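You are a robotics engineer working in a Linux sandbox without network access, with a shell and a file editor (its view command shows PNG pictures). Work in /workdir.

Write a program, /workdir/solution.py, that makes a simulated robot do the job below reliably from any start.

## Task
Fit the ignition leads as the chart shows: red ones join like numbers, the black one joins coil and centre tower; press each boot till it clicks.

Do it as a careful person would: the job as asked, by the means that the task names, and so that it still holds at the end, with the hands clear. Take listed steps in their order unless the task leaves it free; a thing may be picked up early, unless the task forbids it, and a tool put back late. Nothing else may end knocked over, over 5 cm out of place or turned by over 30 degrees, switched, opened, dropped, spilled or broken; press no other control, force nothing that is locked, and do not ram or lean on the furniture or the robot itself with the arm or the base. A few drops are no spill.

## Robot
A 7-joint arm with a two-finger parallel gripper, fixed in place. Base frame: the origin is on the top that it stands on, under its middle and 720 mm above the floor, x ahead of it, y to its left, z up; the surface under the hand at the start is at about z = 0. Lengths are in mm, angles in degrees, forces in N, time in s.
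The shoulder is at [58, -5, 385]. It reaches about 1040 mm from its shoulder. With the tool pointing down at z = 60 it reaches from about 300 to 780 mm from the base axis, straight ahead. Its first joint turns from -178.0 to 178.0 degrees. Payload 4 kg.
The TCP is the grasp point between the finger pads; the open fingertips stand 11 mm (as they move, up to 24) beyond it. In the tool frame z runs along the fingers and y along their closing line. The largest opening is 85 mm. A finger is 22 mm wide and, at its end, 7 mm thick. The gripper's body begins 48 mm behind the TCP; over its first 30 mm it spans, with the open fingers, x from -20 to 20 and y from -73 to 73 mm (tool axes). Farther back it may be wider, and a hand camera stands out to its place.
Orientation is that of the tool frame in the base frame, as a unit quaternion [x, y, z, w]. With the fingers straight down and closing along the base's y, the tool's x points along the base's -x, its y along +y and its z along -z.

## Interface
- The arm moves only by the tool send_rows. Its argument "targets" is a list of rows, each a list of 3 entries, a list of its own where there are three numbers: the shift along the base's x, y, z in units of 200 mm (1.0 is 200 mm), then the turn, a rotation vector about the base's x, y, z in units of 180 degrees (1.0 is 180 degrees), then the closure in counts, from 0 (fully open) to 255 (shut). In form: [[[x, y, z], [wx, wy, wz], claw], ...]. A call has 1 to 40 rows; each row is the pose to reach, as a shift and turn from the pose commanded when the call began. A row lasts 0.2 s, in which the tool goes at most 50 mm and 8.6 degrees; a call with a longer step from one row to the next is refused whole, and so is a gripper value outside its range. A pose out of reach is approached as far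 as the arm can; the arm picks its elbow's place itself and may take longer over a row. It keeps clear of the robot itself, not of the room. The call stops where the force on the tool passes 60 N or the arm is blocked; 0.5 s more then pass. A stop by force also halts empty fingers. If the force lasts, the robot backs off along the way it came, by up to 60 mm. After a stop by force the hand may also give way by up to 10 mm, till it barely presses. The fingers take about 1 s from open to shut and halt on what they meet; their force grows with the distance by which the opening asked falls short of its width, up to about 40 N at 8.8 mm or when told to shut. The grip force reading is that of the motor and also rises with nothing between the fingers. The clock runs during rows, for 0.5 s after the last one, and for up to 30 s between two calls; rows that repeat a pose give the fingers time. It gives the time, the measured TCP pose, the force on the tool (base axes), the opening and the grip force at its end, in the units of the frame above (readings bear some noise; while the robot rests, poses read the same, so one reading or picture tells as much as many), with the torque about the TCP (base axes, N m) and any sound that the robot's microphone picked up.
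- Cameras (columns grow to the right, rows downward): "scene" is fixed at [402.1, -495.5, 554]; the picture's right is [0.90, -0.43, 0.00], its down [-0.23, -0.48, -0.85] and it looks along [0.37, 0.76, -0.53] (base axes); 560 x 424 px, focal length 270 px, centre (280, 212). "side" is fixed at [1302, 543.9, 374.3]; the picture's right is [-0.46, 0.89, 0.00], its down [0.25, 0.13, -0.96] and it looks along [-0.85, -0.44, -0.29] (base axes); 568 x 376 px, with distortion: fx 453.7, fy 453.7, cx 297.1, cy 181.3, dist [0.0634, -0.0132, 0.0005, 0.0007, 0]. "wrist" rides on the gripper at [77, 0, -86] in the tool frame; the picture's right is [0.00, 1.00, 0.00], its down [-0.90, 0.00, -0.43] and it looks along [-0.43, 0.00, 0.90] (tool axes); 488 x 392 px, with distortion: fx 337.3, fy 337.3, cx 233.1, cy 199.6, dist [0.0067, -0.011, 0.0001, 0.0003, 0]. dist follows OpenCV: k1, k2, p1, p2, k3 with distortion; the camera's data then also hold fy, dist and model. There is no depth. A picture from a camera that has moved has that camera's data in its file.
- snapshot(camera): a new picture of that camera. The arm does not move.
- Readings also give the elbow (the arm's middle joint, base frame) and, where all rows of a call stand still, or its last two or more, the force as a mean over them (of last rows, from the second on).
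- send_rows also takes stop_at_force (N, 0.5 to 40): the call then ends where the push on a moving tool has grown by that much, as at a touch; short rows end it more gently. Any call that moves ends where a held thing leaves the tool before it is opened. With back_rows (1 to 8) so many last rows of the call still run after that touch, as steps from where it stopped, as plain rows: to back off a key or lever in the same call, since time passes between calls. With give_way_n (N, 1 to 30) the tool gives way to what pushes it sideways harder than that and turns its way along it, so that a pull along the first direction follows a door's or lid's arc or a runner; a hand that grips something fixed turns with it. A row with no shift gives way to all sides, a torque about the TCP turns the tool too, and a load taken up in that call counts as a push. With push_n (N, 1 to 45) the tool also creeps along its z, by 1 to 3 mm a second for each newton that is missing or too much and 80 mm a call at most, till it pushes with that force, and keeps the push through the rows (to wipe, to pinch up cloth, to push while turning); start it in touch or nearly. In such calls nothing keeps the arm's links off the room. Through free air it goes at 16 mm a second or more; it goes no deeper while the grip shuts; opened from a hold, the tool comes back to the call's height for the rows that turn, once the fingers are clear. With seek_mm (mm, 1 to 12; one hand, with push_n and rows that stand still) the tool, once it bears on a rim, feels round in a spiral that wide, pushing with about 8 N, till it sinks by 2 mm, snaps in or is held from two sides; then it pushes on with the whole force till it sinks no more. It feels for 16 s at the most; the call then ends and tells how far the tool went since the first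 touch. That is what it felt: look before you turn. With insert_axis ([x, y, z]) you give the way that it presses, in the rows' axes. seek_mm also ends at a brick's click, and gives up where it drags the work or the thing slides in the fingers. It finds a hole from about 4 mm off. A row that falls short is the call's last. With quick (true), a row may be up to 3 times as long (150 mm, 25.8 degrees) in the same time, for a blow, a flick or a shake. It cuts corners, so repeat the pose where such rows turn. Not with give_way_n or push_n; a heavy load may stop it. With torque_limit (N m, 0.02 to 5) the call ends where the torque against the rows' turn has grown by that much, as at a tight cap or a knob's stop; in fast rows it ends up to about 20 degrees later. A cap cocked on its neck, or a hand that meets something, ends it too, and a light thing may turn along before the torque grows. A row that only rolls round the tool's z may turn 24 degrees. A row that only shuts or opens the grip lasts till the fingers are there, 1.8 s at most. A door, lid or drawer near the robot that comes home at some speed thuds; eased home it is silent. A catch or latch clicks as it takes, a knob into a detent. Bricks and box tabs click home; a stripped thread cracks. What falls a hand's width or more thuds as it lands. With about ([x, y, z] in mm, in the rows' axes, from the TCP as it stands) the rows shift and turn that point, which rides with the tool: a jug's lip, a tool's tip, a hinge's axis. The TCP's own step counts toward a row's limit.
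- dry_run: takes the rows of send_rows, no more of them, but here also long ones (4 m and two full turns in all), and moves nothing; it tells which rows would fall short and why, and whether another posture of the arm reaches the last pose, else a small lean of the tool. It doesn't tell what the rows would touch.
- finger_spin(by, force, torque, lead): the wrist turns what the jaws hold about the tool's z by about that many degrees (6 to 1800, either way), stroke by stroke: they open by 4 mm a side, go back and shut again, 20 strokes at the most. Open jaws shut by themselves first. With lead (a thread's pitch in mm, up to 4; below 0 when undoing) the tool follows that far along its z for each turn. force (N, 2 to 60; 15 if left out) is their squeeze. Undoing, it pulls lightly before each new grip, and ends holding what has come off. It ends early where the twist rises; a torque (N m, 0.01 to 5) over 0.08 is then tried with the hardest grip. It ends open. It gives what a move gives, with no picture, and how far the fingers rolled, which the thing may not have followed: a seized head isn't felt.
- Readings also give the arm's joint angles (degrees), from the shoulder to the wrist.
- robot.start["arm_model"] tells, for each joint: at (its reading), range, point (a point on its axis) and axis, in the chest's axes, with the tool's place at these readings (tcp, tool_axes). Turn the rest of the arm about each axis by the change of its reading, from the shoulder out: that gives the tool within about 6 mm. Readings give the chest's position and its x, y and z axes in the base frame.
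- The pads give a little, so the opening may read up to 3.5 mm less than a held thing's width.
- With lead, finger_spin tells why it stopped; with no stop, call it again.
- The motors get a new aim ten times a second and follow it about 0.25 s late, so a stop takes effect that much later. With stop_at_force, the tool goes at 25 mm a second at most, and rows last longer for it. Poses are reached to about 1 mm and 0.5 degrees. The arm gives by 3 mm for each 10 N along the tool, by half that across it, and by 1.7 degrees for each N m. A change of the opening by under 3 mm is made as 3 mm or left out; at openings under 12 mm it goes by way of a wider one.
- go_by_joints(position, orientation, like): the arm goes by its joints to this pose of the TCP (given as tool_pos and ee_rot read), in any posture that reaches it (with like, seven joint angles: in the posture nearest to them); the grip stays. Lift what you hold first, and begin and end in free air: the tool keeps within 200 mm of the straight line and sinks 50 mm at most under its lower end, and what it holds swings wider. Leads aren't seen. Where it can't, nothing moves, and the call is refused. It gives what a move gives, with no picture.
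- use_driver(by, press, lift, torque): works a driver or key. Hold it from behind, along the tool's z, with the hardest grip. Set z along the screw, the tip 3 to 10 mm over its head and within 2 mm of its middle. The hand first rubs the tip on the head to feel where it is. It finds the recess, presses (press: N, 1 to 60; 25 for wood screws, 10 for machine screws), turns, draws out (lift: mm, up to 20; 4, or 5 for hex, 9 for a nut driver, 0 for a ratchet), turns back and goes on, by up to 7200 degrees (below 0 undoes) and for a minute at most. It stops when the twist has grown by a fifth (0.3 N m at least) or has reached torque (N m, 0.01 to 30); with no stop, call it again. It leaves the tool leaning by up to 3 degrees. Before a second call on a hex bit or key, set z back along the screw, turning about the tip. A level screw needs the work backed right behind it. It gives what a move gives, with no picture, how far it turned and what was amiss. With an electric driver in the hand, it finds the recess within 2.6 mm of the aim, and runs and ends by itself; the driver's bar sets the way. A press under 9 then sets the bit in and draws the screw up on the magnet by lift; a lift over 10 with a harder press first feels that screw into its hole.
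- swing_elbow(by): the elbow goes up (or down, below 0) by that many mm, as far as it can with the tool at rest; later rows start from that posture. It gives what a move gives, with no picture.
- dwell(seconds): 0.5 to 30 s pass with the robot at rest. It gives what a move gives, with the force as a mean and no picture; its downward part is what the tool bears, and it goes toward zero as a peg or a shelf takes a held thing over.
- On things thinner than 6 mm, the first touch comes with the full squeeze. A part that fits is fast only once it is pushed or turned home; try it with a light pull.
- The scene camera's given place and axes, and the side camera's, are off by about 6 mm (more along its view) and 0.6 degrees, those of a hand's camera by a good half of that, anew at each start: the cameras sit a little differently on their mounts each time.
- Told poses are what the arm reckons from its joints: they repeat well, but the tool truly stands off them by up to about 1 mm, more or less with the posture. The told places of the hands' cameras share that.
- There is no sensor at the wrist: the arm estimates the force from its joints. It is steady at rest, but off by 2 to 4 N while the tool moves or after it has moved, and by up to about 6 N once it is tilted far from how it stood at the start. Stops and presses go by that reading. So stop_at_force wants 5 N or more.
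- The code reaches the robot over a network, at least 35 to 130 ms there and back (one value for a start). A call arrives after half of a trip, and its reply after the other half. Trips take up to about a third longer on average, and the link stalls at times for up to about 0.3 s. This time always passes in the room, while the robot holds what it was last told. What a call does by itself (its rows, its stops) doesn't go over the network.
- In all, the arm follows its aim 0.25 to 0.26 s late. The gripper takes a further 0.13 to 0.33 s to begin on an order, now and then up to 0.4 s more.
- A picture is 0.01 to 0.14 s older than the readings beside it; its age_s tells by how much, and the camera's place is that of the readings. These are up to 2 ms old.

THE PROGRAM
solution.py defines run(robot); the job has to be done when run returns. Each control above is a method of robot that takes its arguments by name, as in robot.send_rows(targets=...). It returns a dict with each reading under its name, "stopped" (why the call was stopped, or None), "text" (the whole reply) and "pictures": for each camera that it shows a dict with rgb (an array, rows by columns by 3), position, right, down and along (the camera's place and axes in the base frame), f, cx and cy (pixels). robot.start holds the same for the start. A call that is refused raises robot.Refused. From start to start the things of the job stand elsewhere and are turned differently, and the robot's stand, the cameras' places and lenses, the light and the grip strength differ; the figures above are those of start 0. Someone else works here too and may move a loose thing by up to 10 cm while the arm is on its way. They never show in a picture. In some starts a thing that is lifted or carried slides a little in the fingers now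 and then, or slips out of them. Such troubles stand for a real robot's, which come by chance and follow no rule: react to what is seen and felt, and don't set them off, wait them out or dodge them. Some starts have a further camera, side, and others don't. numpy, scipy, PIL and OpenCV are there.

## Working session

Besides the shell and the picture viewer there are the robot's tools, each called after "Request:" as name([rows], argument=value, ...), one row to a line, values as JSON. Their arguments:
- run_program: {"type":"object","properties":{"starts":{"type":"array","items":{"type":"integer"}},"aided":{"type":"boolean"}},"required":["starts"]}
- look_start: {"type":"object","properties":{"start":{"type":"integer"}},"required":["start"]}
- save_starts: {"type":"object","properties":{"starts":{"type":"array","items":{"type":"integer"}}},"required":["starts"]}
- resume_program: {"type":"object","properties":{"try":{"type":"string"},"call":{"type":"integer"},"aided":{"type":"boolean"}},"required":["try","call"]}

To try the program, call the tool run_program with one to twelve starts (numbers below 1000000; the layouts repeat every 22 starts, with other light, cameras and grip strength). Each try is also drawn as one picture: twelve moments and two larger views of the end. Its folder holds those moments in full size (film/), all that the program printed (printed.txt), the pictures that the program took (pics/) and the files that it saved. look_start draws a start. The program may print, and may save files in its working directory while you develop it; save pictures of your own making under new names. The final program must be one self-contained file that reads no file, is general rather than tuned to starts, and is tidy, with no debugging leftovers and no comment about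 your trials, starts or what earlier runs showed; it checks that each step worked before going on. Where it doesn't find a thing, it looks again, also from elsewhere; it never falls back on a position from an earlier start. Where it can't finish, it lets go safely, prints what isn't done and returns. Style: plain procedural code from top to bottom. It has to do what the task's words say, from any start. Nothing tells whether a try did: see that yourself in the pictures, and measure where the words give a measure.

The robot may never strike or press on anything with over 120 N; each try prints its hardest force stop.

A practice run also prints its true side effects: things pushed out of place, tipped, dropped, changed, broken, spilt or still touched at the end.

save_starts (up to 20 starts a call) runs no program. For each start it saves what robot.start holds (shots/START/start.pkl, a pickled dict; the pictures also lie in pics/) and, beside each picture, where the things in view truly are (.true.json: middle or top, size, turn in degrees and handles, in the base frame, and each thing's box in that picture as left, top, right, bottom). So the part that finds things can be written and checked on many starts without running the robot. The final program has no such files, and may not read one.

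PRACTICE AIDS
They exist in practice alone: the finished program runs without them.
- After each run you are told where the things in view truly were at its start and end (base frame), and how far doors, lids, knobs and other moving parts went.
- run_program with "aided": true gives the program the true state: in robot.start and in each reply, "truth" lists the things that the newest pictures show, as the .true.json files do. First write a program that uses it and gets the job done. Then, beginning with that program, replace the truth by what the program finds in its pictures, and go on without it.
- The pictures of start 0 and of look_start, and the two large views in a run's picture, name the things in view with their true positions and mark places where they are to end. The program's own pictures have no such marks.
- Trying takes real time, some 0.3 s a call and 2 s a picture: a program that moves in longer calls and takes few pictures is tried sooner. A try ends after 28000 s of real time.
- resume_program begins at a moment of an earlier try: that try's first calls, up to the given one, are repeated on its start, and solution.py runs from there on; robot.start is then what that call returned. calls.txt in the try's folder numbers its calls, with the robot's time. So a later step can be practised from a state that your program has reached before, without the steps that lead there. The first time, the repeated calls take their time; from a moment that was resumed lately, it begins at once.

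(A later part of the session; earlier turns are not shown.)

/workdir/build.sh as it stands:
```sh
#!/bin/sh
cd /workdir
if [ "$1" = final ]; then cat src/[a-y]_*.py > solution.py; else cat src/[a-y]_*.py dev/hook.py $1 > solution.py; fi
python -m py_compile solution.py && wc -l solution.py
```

```bash
cd /workdir && cat src/b_board.py src/c_leads.py
```

```text
def plate_patch(job, view, image, u, v, half, step):
    """A square of the plate round a board point, as seen from straight above."""
    offsets = np.arange(-half, half + step / 2, step)
    points = (grid(offsets, offsets, [0]) + (u, v, PLATE_TOP)).reshape(len(offsets), -1, 3)
    return sample(view, image, to_base(job, points), np.nan)


def spot_labels(job, view, reach):
    """The white number labels that a view shows within reach of their places: (index, column, row)."""
    white = view.rgb.min(2).astype(np.float32)
    step, found = 0.5, []
    for k, (u, v, half) in enumerate(LABELS):
        if hidden(job, view, to_base(job, grid([u - half, u + half], [v - half, v + half], [PLATE_TOP]))).any():
            continue
        patch = plate_patch(job, view, white, u, v, half + 3 + reach, step)
        if np.isnan(patch).any():
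            continue
        a, b = np.meshgrid(*[np.arange(-half - 3, half + 3.1, step)] * 2)
        beyond = np.maximum(np.abs(a), np.abs(b)) - half
        edge = np.float32(-np.sign(beyond) * (np.abs(beyond) < 2.6))
        sides = [cv2.matchTemplate(patch, edge * (side > 0) * (np.abs(along) < half - 1) / (10 * half / step), cv2.TM_CCORR)
                 for side, along in ((a, b), (-a, b), (b, a), (-b, a))]
        score = cv2.resize(sum(sides) + 2 * np.min(sides, 0), None, fx=5, fy=5, interpolation=cv2.INTER_CUBIC)
        i, j = np.unravel_index(score.argmax(), score.shape)
        if min(side[i // 5, j // 5] for side in sides) > 0.22 * patch.max():
            seen = (u + (i - 2) * step / 5 - reach, v + (j - 2) * step / 5 - reach, PLATE_TOP)
            found.append((k, *project(view, to_base(job, seen))[:2]))
    return found


def label_errors(job, view, seen):
    """How many pixels the labels seen lie from where the view should show them."""
    places = np.array([(u, v, PLATE_TOP) for u, v, _ in LABELS])[seen[:, 0].astype(int)]
    return np.stack(project(view, to_base(job, places), float)[:2], 1) - seen[:, 1:]


def calibrate(job, raw_views):
    """Fit the board's place and the hand camera's mounting to the labels. False if they don't fit."""
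    def misses(x, spots):
        place_board(job, *x[:3])
        errors = [label_errors(job, remounted(view, x[3:]), seen) for view, seen in zip(raw_views, spots) if len(seen)]
        return np.concatenate([np.concatenate(errors).ravel(), x[3:] / (15, 15, 15, 25, 25, 25)])

    x = np.r_[job.origin[:2], job.yaw, np.zeros(6)]
    for reach in (18, 8, 3):
        spots = [np.array(spot_labels(job, remounted(view, x[3:]), reach), float) for view in raw_views]
        if sum(map(len, spots)) < 8:
            return False
        x = least_squares(misses, x, args=(spots,), loss="cauchy", f_scale=reach / 6).x
        errors = np.abs(misses(x, spots)[:-6])
    job.mount_error = x[3:]
    return np.median(errors) < 0.6 and len(errors) >= 32


def registered(job, view):
    """The view, turned a little so that the labels in it lie where they are known to be."""
    seen = np.array(spot_labels(job, view, 6), float)
    if len(seen) < 3:
        return view

    def misses(x):
        return np.r_[label_errors(job, remounted(view, np.r_[0, 0, 0, x]), seen).ravel(), x / 8]

    return remounted(view, np.r_[0, 0, 0, least_squares(misses, np.zeros(3), loss="soft_l1", f_scale=0.4).x])


# ---------------------------------------------------------------- finding the leads

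CABLE = {"red": 455, "black": 265}
BOOT_LENGTH = 50
SEATED = 19
BOOT_PROFILE = np.array([(2, 8.8), (8, 8.4), (15, 8.3), (22, 8.3), (29, 8.5), (34, 8.8), (39, 7.5), (44, 6.0), (49, 4.8),
                         (56, 4.0)])
EDGE_BIAS = {"red": 0.0, "black": 0.5}
NO_CABLES = cKDTree([(0, 0, 9999)])


def read_light(job, views):
    """The colour of the grey plug block, by which all pictures are balanced."""
    spots = to_base(job, grid((-304, -232, -160), np.arange(-20, 21, 5), [42]))
    job.grey = np.nanmedian(np.concatenate([sample(v, v.rgb.astype(np.float32), spots, np.nan) for v in views]), 0)


def outline(mask, unknown):
    """Signed distance in pixels to the edge of a mask, above 0 inside, from a mask of twice the size."""
    inside = cv2.distanceTransform(np.uint8(mask), cv2.DIST_L2, 5)
    outside = cv2.distanceTransform(np.uint8(~mask), cv2.DIST_L2, 5)
    signed = np.clip(np.where(mask, inside - 0.5, 0.5 - outside), -200, 200) / 2
    return [cv2.resize(np.float32(image), None, fx=0.5, fy=0.5, interpolation=cv2.INTER_AREA) for image in (signed, ~unknown)]


def wide_parts(mask, radius):
    """The parts of a mask that a disc of this radius fits into."""
    cores = cv2.distanceTransform(np.uint8(mask), cv2.DIST_L2, 5) > radius
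    return cv2.distanceTransform(np.uint8(~cores), cv2.DIST_L2, 5) < radius + 8


def finger_tip(opening):
    """How far the fingertips stand beyond the TCP."""
    return 23.3 - 12.3 * (opening / 85) ** 2.5


def finger_mask(job, view, shape):
    """Where the robot's own fingers are, in a picture of twice the size."""
    mask, half = np.zeros(shape, np.uint8), max(job.opening, 17) / 2
    for side in (-1, 1):
        corners = np.concatenate([grid((-13, 13), side * np.array((half - 2.5, half + 9.5)), [finger_tip(2 * half) + 2]),
                                  grid((-20, 20), side * np.array((half - 4.5, half + 33.5)), [-40])])
        pixels = np.stack(project(view, job.at + corners @ job.at_r.T)[:2], 1)
        cv2.fillConvexPoly(mask, cv2.convexHull(np.int32(2 * pixels)), 1)
    return mask > 0


def find_colours(job, view):
    """Give a view its maps of red and black: distance to the edge, whether it can tell, and the board's depth."""
    height, width = view.rgb.shape[:2]
    cols, rows = np.meshgrid(np.arange(width), np.arange(height))
    rays = np.stack([(cols - view.centre[0]) / view.focal[0], (rows - view.centre[1]) / view.focal[1], np.ones(cols.shape)], -1) @ view.axes.T
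    depth = board_depth(job, view.eye, rays)
    behind = to_board(job, view.eye + rays * depth[..., None])[..., :2]
    parts = [cv2.dilate(np.uint8(norm(behind - TERMINALS[name][:2]) < 50), np.ones((5, 5))) for name in ("centre tower", "coil")]
    levels = [view.eye + rays * (z - view.eye[2]) / np.minimum(rays[..., 2:], -0.01) for z in (20, 60, 100)]
    parts[1] |= (distance_to(np.array(levels), STAND_BOXES, STAND_CYLINDERS).min(0) < 10) | (to_board(job, levels[0])[..., 1] > 240)
    balanced = np.stack(channels(view, 0.5), -1) / np.float32(job.grey + 4)
    r, g, b, on_cap, on_dark_part = [cv2.resize(image, None, fx=2, fy=2) for image in (*cv2.split(balanced), *parts)]
    blue = np.maximum(b - r, 0) / 2
    bright, dim = np.maximum(np.maximum(r, g - blue / 2), b - blue), np.minimum(np.minimum(r, g), b)
    red = r / np.maximum(g, b) > 1.7 + 0.8 * on_cap
    fingers = finger_mask(job, view, red.shape)
    black = (3 * bright - 2 * dim < 0.85) & ~red & ~fingers
    under_red = cv2.dilate(np.uint8(red), np.ones((7, 7))) > 0
    dark_ground = wide_parts(black, 44) | black & (on_dark_part > 0)
    view.maps = {"red": cv2.merge(outline(red & ~fingers, fingers) + [depth]),
                 "black": cv2.merge(outline(black, fingers | under_red & ~black | dark_ground) + [depth])}
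    return view


def measure(view, colour, points):
    """How deep inside that colour points appear (mm, below 0 outside), and whether the view can tell."""
    cols, rows, depth = project(view, points)
    signed, known, board = np.moveaxis(lookup(view.maps[colour], cols, rows), -1, 0)
    return (signed + EDGE_BIAS[colour]) * depth / view.focal[0], (known > 0.99) & (depth > 60) & (depth < board + 4)


def thickness(views, colour, points):
    """The radius of lead that all views allow round points; -99 where fewer than two can tell."""
    least, count = np.full(len(points), 99, np.float32), np.zeros(len(points), int)
    left = np.arange(len(points))
    for view in views:
        inside, known = measure(view, colour, points[left])
        least[left] = np.minimum(least[left], np.where(known, inside, 99))
        count[left] += known
        left = left[least[left] > -8]
    return np.where(count >= 2, least, -99)


def carve(job, views, colour):
    """Points over the bench that lie in leads of a colour, with the thickness there."""
    points = to_base(job, grid(np.arange(-560, 440, 8), np.arange(-400, 200, 8), np.arange(-92, 380, 8)))
    points = points[thickness(views, colour, points) > -6]
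    points = points[room_round(job, points, for_hand=False) > -4]
    points = (points[:, None] + grid(*[(-8 / 3, 0, 8 / 3)] * 3)).reshape(-1, 3)
    thick = thickness(views, colour, points)
    return points[thick > 0.5], thick[thick > 0.5]


def distance_to(p, boxes, cylinders):
    room = np.full(p.shape[:-1], 999, np.float32)
    x, y, z = np.float32(np.moveaxis(p, -1, 0))
    gaps = [[np.maximum(a - c, c - b) for a, b, c in zip(low, high, (x, y, z))] for low, high in boxes]
    gaps += [[np.hypot(x - x0, y - y0) - radius, np.maximum(z - high, low - z)] for x0, y0, radius, low, high in cylinders]
    for gap in gaps:
        room = np.minimum(room, np.sqrt(sum(np.maximum(g, 0) ** 2 for g in gap)) + np.minimum(np.max(gap, 0), 0))
    return room


def room_round(job, points, for_hand=True):
    """Distance from points to the bench, the board and the robot's stand; for the hand also to
    the fitted boots, the space of the chart and the wall behind it."""
    p = to_board(job, points)
    posts = [(u, v, 9, 0, z + 20) if for_hand and name in job.fitted else (u, v, 4.5, 0, z)
             for name, (u, v, z) in TERMINALS.items()]
    room = np.minimum(distance_to(p, BOXES, CYLINDERS + posts), distance_to(points, STAND_BOXES, STAND_CYLINDERS))
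    if not for_hand:
        return np.minimum(room, np.maximum(p[..., 2], -240 - p[..., 1]))
    chart = np.minimum(np.maximum((75 + 0.5 * p[..., 2] - p[..., 1]) * 0.89, p[..., 2] - 275), 320 - p[..., 1])
    return np.minimum(np.minimum(room, chart), np.maximum(p[..., 2], -310 - p[..., 1]))


def boot_score(views, colour, mouth, axis, blur, least_views=2):
    """How well the outlines of boots fit the views, 1 at best. The axis points out of the mouth."""
    total, count = 0, 0
    back, radius = BOOT_PROFILE[:, :1], BOOT_PROFILE[:, 1:]
    for view in views:
        ray = unit(mouth - 20 * axis - view.eye)
        side = unit(np.cross(axis, ray))
        ahead = np.cross(side, axis) * -np.sign((axis * ray).sum(-1, keepdims=True))
        spine = mouth[:, None] - back * axis[:, None]
        rim = [mouth + 8.3 * (np.cos(a) * ahead + np.sin(a) * side) for a in (-0.8, -0.4, 0, 0.4, 0.8)]
        edge = np.concatenate([spine + radius * side[:, None], spine - radius * side[:, None], np.stack(rim, 1)], 1)
        inside, known = measure(view, colour, np.concatenate([edge, spine[:, 1::2]], 1))
        miss = np.concatenate([inside[:, :-5], np.minimum(inside[:, -5:] - 0.7 * radius[1::2, 0], 0)], 1) / blur
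        fit = 1 - np.where(miss > 0, 1, 2.5) * miss ** 2 / (miss ** 2 + np.where(miss > 0, 1, 2.5))
        weight = known * np.r_[np.ones(20), np.full(5, 2), np.ones(5)]
        total, count = total + (weight * fit).sum(1), count + weight.sum(1)
    return total / np.maximum(count, 35 * least_views)


def climb(score, x, spread, rounds=12, tries=48):
    """Improve each row of x by random steps that get smaller. Gives the rows and their scores."""
    random = np.random.default_rng(0)
    for k in range(rounds):
        steps = random.normal(size=(tries, 1, x.shape[1])) * spread * 0.08 ** (k / rounds) * random.uniform(0.2, 1, (tries, 1, 1))
        steps[0] = 0
        scores = score((x + steps).reshape(-1, x.shape[1])).reshape(tries, -1)
        x = x + steps[scores.argmax(0), 0]
    return x, scores.max(0)


def fit_boots(views, colour, mouths, axes, blur, spread=3.0):
    def score(x):
        axis = unit(x[:, 3:])
        return boot_score(views, colour, x[:, :3] + 20 * axis, axis, blur)

    x, scores = climb(score, np.c_[mouths - 20 * axes, axes], np.repeat((spread, spread / 18), 3), rounds=16)
    return x[:, :3] + 20 * unit(x[:, 3:]), unit(x[:, 3:]), scores


def best_apart(mouths, axes, scores, count):
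    """Indices of the best boots that are not the same boot twice."""
    kept = []
    middles = mouths - 20 * axes
    for k in np.argsort(-scores)[:3000]:
        if all(norm(middles[k] - middles[j]) > (16 if axes[k] @ axes[j] > 0.7 else 0) for j in kept):
            kept.append(k)
            if len(kept) == count:
                break
    return kept


def find_boots(job, views, colour, points, thick):
    """Boots of a colour among carved points, best first."""
    order = np.argsort(-thick)[:np.count_nonzero(thick > 5.3)]
    seeds = points[order[rank_in_cell(points[order] // 7) == 0][:1500]]
    k = np.arange(240) + 0.5
    ways = np.stack([np.cos(2.39996 * k), np.sin(2.39996 * k), 0 * k], 1) * np.sqrt(1 - (k / 120 - 1) ** 2)[:, None] + np.outer(k / 120 - 1, UP)
    axes, mouths = np.tile(ways, (len(seeds), 1)), (seeds[:, None] + 17 * ways).reshape(-1, 3)
    for back, least in ((46, -1.5), (5, 1.5), (30, 2.5)):
        keep = thickness(views, colour, mouths - back * axes) > least
        mouths, axes = mouths[keep], axes[keep]
    if not len(mouths):
        return []
    scores = [boot_score(views, colour, mouths[k:k + 5000], axes[k:k + 5000], 3.0) for k in range(0, len(mouths), 5000)]
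    keep = best_apart(mouths, axes, np.concatenate(scores), 40 if colour == "red" else 24)
    mouths, axes, _ = fit_boots(views, colour, mouths[keep], axes[keep], 2.5, 5.0)
    mouths, axes, scores = fit_boots(views, colour, mouths, axes, 1.5, 2.0)
    boots = []
    for k in np.argsort(-scores):
        middle = mouths[k] - 18 * axes[k]
        if scores[k] > 0.4 and all(norm(middle - b.mouth + 18 * b.axis) > 14 for b in boots):
            boots.append(SimpleNamespace(colour=colour, mouth=mouths[k], axis=axes[k], score=scores[k], on=None))
            rest_on_bench(boots[-1])
    return boots


def rest_on_bench(boot):
    """Correct a boot that seems to be sunk a little into the bench."""
    ends = np.array([boot.mouth, boot.mouth - 34 * boot.axis])
    sunk = 8.5 * norm(boot.axis[:2]) - ends[:, 2]
    if 0 < sunk.max() < 7:
        ends[:, 2] += sunk if abs(boot.axis[2]) < 0.1 else sunk.max()
        boot.mouth, boot.axis = ends[0], unit(ends[0] - ends[1])


def rank_in_cell(cells):
    """For each row, how many rows before it are the same."""
    keys = cells @ 211.0 ** np.arange(cells.shape[1])
    order = np.argsort(keys, kind="stable")
    ranks = np.empty(len(keys), int)
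    ranks[order] = np.arange(len(keys)) - np.searchsorted(keys[order], keys[order])
    return ranks


def trace(job, views, boot, ends, others=NO_CABLES):
    """Follow the cable from a boot for its known length, shunning the cables of other leads.
    Gives a cost and a path to each of the ends, and last those of the best way to anywhere."""
    steps = round(CABLE[boot.colour] / 10)
    bends = np.array([(0, 0)] + [(size * np.cos(a), size * np.sin(a)) for size, n in ((0.1, 6), (0.22, 10), (0.4, 12))
                                 for a in np.arange(n) * 2 * np.pi / n + size])
    paths, ways, costs = (boot.mouth - BOOT_LENGTH * boot.axis)[None, None], -boot.axis[None], np.zeros(1)
    found = [(np.inf, None)] * len(ends)
    for step in range(1, steps + 3):
        first, second = across(ways)
        ways = unit(ways[:, None] + bends[:, :1] * first[:, None] + bends[:, 1:] * second[:, None])
        points = paths[:, -1:] + 10 * ways
        seen = 0
        costs = costs[:, None] + 14 * norm(bends) ** 2
        for view in views:
            inside, known = measure(view, boot.colour, points)
            costs = costs + np.where(known, np.minimum(np.maximum(3.2 - inside, 0) ** 2 / 8, 3), 0.25) * 4 / len(views)
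            seen = seen + known
        costs, points, ways = (costs + 0.5 * (seen < 2)).ravel(), points.reshape(-1, 3), ways.reshape(-1, 3)
        order = np.argsort(costs)
        order = order[rank_in_cell(np.c_[points[order] // 4, ways[order] // 0.25]) == 0]
        keep = order[np.argsort(costs[order] + 1.5 * rank_in_cell(points[order] // 24))[:260]]
        paths, ways = np.concatenate([paths[keep // len(bends)], points[keep, None]], 1), ways[keep]
        costs = (costs[keep] + np.clip(-3 - room_round(job, points[keep], for_hand=False), 0, 10)
                 + 4 * (others.query(points[keep], distance_upper_bound=9)[0] < 9))
        for k, end in enumerate(ends if step >= steps - 3 else ()):
            total = (costs + (norm(paths[:, -1] - end.mouth + BOOT_LENGTH * end.axis) / 5) ** 2 + 10 * (1 - ways @ end.axis)
                     + 2 * (step - CABLE[boot.colour] / 10) ** 2)
            if total.min() < found[k][0]:
                found[k] = (total.min(), paths[total.argmin()])
    return found + [(costs.min(), paths[costs.argmin(), :-2])]


def centred(views, colour, cable):
    """A traced cable, moved onto the middle of what the views show."""
    aside, rise = grid(np.arange(-6, 6.1, 0.75), np.arange(-10, 10.1, 1)).T
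    first, second = across(unit(np.gradient(cable, axis=0)))
    points = cable[:, None] + aside[:, None] * first[:, None] + rise[:, None] * second[:, None]
    costs = 0.002 * (aside ** 2 + rise ** 2)
    for view in views:
        inside, known = measure(view, colour, points)
        costs = costs + np.where(known, np.minimum(np.maximum(4.5 - inside, 0) ** 2, 16), 1)
    return points[np.arange(len(cable)), costs.argmin(1)]


def colour_for(name):
    return "black" if name in ("coil", "centre tower") else "red"


def boot_on(job, name):
    """The boot as it stands when pressed home on a terminal."""
    mouth = to_base(job, TERMINALS[name]) - SEATED * UP
    return SimpleNamespace(colour=colour_for(name), mouth=mouth, axis=-UP, score=0.8, on=name)


def is_bare(job, views, name):
    """Whether the views show a terminal bare (True) or with its boot on (False); None if they don't tell."""
    points = to_base(job, TERMINALS[name]) + np.outer((5, 10, 15), UP)
    bare, covered = 0, 0
    for view in views:
        (red, known), (black, _) = measure(view, "red", points), measure(view, "black", points)
        own = red if colour_for(name) == "red" else black
        bare, covered = bare + (known & (np.maximum(red, black) < -3)).sum(), covered + (known & (own > 3)).sum()
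    return True if bare >= max(2, covered / 2) else False if covered >= 5 and not bare else None


def best_links(links, count):
    """The cheapest choice of so many links (cost, ends, path) that share no end; each one short costs 400."""
    best = (400 * count, [])
    for k, link in enumerate(links if count else ()):
        if link[0] * count < best[0]:
            cost, rest = best_links([other for other in links[k + 1:] if not set(other[1]) & set(link[1])], count - 1)
            best = min(best, (link[0] + cost, [link] + rest), key=lambda choice: choice[0])
    return best


def find_leads(job, views, colour, boots):
    """Pair loose boots with each other, and with fitted boots whose other end is loose, by their cables."""
    open_pairs = [pair for pair in PAIRS if colour_for(pair[0]) == colour and not job.fitted >= set(pair)]
    ends = [boot_on(job, name) for pair in open_pairs for name in pair if name in job.fitted] + boots
    traces = [trace(job, views, end, ends) for end in ends]
    links, aloft = [], [100 * (end.mouth[2] > 110) for end in ends]
    for i, end in enumerate(ends):
        if end.on or end.score > 0.6 and traces[i][-1][0] < 200:
            links.append((-100 if end.on else 380 - 100 * end.score + aloft[i], [i], traces[i][-1][1]))
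        for j in range(i + 1, len(ends)):
            (cost, path), (other, _) = sorted([traces[i][j], traces[j][i]], key=lambda way: way[0])
            cost += 0.1 * min(other, 300) + 150 * (1.8 - end.score - ends[j].score)
            if cost < 300 and not ends[j].on:
                cost += -400 if end.on else aloft[i] + aloft[j]
                links.append((cost, [i, j], path if path is traces[i][j][1] else path[::-1]))
    leads = [SimpleNamespace(colour=colour, ends=[ends[i] for i in chosen], cable=centred(views, colour, path), cost=cost)
             for cost, chosen, path in best_links(sorted(links, key=lambda link: link[0]), len(open_pairs))[1]]
    whole = [lead.cable for lead in leads if len(lead.ends) == 2]
    for lead in leads:
        if whole and len(lead.ends) == 1:
            lead.cable = centred(views, colour, trace(job, views, lead.ends[0], [], cKDTree(np.concatenate(whole)))[-1][1])
    return leads


def read_scene(job, views):
    """The leads that are not yet fitted at both ends, and the points of all leads that stand high."""
    leads, high = [], [np.full((1, 3), 9999.0)]
    for colour in CABLE:
        standing = np.array([boot_on(job, name).mouth + 20 * UP for name in job.fitted if colour_for(name) == colour] + [(0, 0, 9999)])
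        points, thick = carve(job, views, colour)
        high.append(points[(points[:, 2] > 40) & (thick > 1.5)][::2])
        boots = [boot for boot in find_boots(job, views, colour, points, thick)
                 if norm(standing - boot.mouth + 20 * boot.axis).min() > 25]
        leads += find_leads(job, views, colour, boots[:14])
    return SimpleNamespace(views=views, leads=leads, high=np.concatenate(high))
```

```bash
cd /workdir && cat dev/hook.py && ./build.sh
```

```text
# ---- development logging
import pickle as _pk, time as _t
np.set_printoptions(suppress=True, precision=1, linewidth=200)
_LOG = []
_F = open("dev.txt", "w"); _LF = open("log.pkl", "wb")
def _say(*a): print(*a, file=_F, flush=True)
def _r(x): return np.round(np.asarray(x, float), 1)
_TRUTH = [None]
def _true_boots(job):
    return [t for t in (_TRUTH[0] or []) if "boot" in t["name"]]
def _near(job, c):
    T = _true_boots(job)
    if not T: return None
    return min(T, key=lambda t: norm(np.array(t["centre"]) - c))
def snap(job):
    o = job.robot.snapshot(camera="wrist"); p = o["pictures"]["wrist"]; _TRUTH[0] = o.get("truth")
    _LOG.append(dict(p, P=job.at, R=job.at_r, truth=o.get("truth"), t=job.reply["time_s"], opening=job.opening))
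    _pk.dump(_LOG[-1], _LF); _LF.flush()
    return as_view(p)
def _wrap(name, after, before=None):
    f = globals()[name]
    def g(*a, **k):
        if before: before(*a)
        t = _t.process_time(); n = len(_LOG); out = f(*a, **k)
        job = a[0]
        try: msg = after(out, *a)
        except Exception as e: msg = "log error %r" % e
        if msg is not None: _say("%6.1f %s [pic %d, cpu %.1f] %s" % (job.reply["time_s"], name, len(_LOG) - 1, _t.process_time() - t, msg))
        return out
    globals()[name] = g
_nr = note_reply
def note_reply(job, reply):
    ok = _nr(job, reply)
    if not ok or ("heard" in reply["text"] and not job.heard):
        _say("%6.1f   !" % reply["time_s"], reply["stopped"], [l[:200] for l in reply["text"].split("\n") if "reach" in l or "heard" in l], _r(job.force), _r(job.joints), _r(to_board(job, job.at)) if hasattr(job, "axes") else "")
    return ok
_STATES = []
def _scene(out, job, views):
    ids = [next(k for k in range(len(_LOG) - 1, -1, -1) if _LOG[k]["rgb"] is v.rgb) for v in views]
    _STATES.append(dict(kind="scene", pic=len(_LOG), n=len(views), ids=ids, fitted=set(job.fitted), leads=out.leads, high=out.high, joints=job.joints, p=job.p, r=job.r, failures=list(job.failures)))
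    return "scene %d high %d" % (len([s for s in _STATES if s["kind"] == "scene"]) - 1, len(out.high)) + "".join("\n        %s %.0f " % (l.colour, l.cost) + " | ".join("%s %.2f %s z%.2f" % (e.on or "", e.score, to_board(job, e.mouth).round(), e.axis[2]) for e in l.ends) for l in out.leads)
def _dump(job, *a): _pk.dump(({k: v for k, v in vars(job).items() if k not in ("robot", "reply")}, _STATES), open("states.pkl", "wb"))
_wrap("read_scene", _scene, _dump)
_wrap("calibrate", lambda o, job, v: "%s %s %.2f %s" % (o, job.origin, job.yaw, job.mount_error))
_wrap("plan_fit", lambda o, job, *a: "None" if not o else "%s mouth %s slant %d roll %.0f depth %.1f open %d head %d trail %d e%d%d long %d grasp %.1f cost %.1f" % (o.name, to_board(job, o.grasp.boot.mouth).round(), o.grasp.slant, np.degrees(np.arcsin(o.grasp.r[2, 1])), o.grasp.depth, o.grasp.opening, o.heading, o.trail, o.early, o.low, o.grasp.long_way, o.grasp.cost, o.cost))
_WAS = [None]
def _close(o, job, scene, grasp):
    b = grasp.boot; c = b.mouth - 25 * b.axis; t = _near(job, c)
    return "%s score %.2f moved %s open %d" % (o, b.score, _r(b.mouth - _WAS[0]), grasp.opening) + (" err %s tilt %.0f true %d" % (_r(c - t["centre"]), np.degrees(np.arccos(abs(b.axis[2]))), t["tilt"]) if t else "")
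_wrap("look_closely", _close, lambda job, scene, grasp: _WAS.__setitem__(0, grasp.boot.mouth.copy()))
def _held(job, where):
    snap(job)
    t = _near(job, job.at); a = np.radians(job.slant); c = job.mouth - 25 * np.array([np.cos(a), 0, np.sin(a)])
    _STATES.append(dict(kind="held", where=where, pic=len(_LOG) - 1, mouth=job.mouth, slant=job.slant))
    return " w %.1f" % job.reply["width"] + (" true-model centre %s tilt %d" % (_r((np.array(t["centre"]) - job.at) @ job.at_r - c), t["tilt"]) if t else "")
_wrap("take", lambda o, job, g: "%s w %.1f miss %s held %s %.1f" % (o, job.reply["width"], _r((job.at - g.p) @ g.r), _r(getattr(job, "mouth", 0)), getattr(job, "slant", 0)))
_NUDGES = []
_nu = nudge
def nudge(job, p):
    out = _nu(job, p); _NUDGES.append((job.at.copy(), job.force.copy(), job.heard)); return out
def _pre_press(job, seat):
    _NUDGES.clear(); _say("%6.1f   above [pic %d]" % (job.reply["time_s"], len(_LOG)), _held(job, "above"))
_wrap("press", lambda o, job, s: "%s " % o + " ".join("%.1f:%d,%d,%d%s" % (s[2] + SEATED - p[2], *(f - _NUDGES[0][1]), "*" * h) for p, f, h in _NUDGES[1:]), _pre_press)
_wrap("plan_move", lambda o, job, sc, lead, wanted: "cost %.1f %s grip %s z %s end %s tail %s" % (o.cost, lead.colour, to_board(job, o.way[1][0]).round(), _r(o.way[1][1][:, 2] @ job.axes), to_board(job, o.way[-2][0]).round(), to_board(job, lead.cable[-1]).round()))
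_sf = set_fingers
def set_fingers(job, opening):
    was = job.opening; _sf(job, opening)
    if was == CABLE_OPENING and opening == 0: _say("%6.1f   cable grip w %.1f [pic %d]" % (job.reply["time_s"], job.reply["width"], len(_LOG))); snap(job)
_MISS = [0]
def _missed(o, *a):
    _MISS[0] += not o
_wrap("fit_next", _missed)
_wrap("move_lead", lambda o, *a: "")
_wrap("put_back", lambda o, *a: "")
_wrap("lead_in_way", lambda o, job, sc, l: o and "%s %s" % (o.colour, [to_board(job, e.mouth).round() for e in o.ends]))
_wrap("look_again", lambda o, job, v, places: "%d" % len(places))
_wrap("is_bare", lambda o, job, v, name: "%s %s" % (name, o) if o is not False else None)
_JOB = []
_fb = find_board
def find_board(job):
    _JOB.append(job); return _fb(job)
_run = run
def run(robot):
    try: _run(robot)
    finally:
        job = _JOB[0]
        _dump(job)
        print("fitted", len(job.fitted), "misses", _MISS[0], "time", job.reply["time_s"])
1509 solution.py
```

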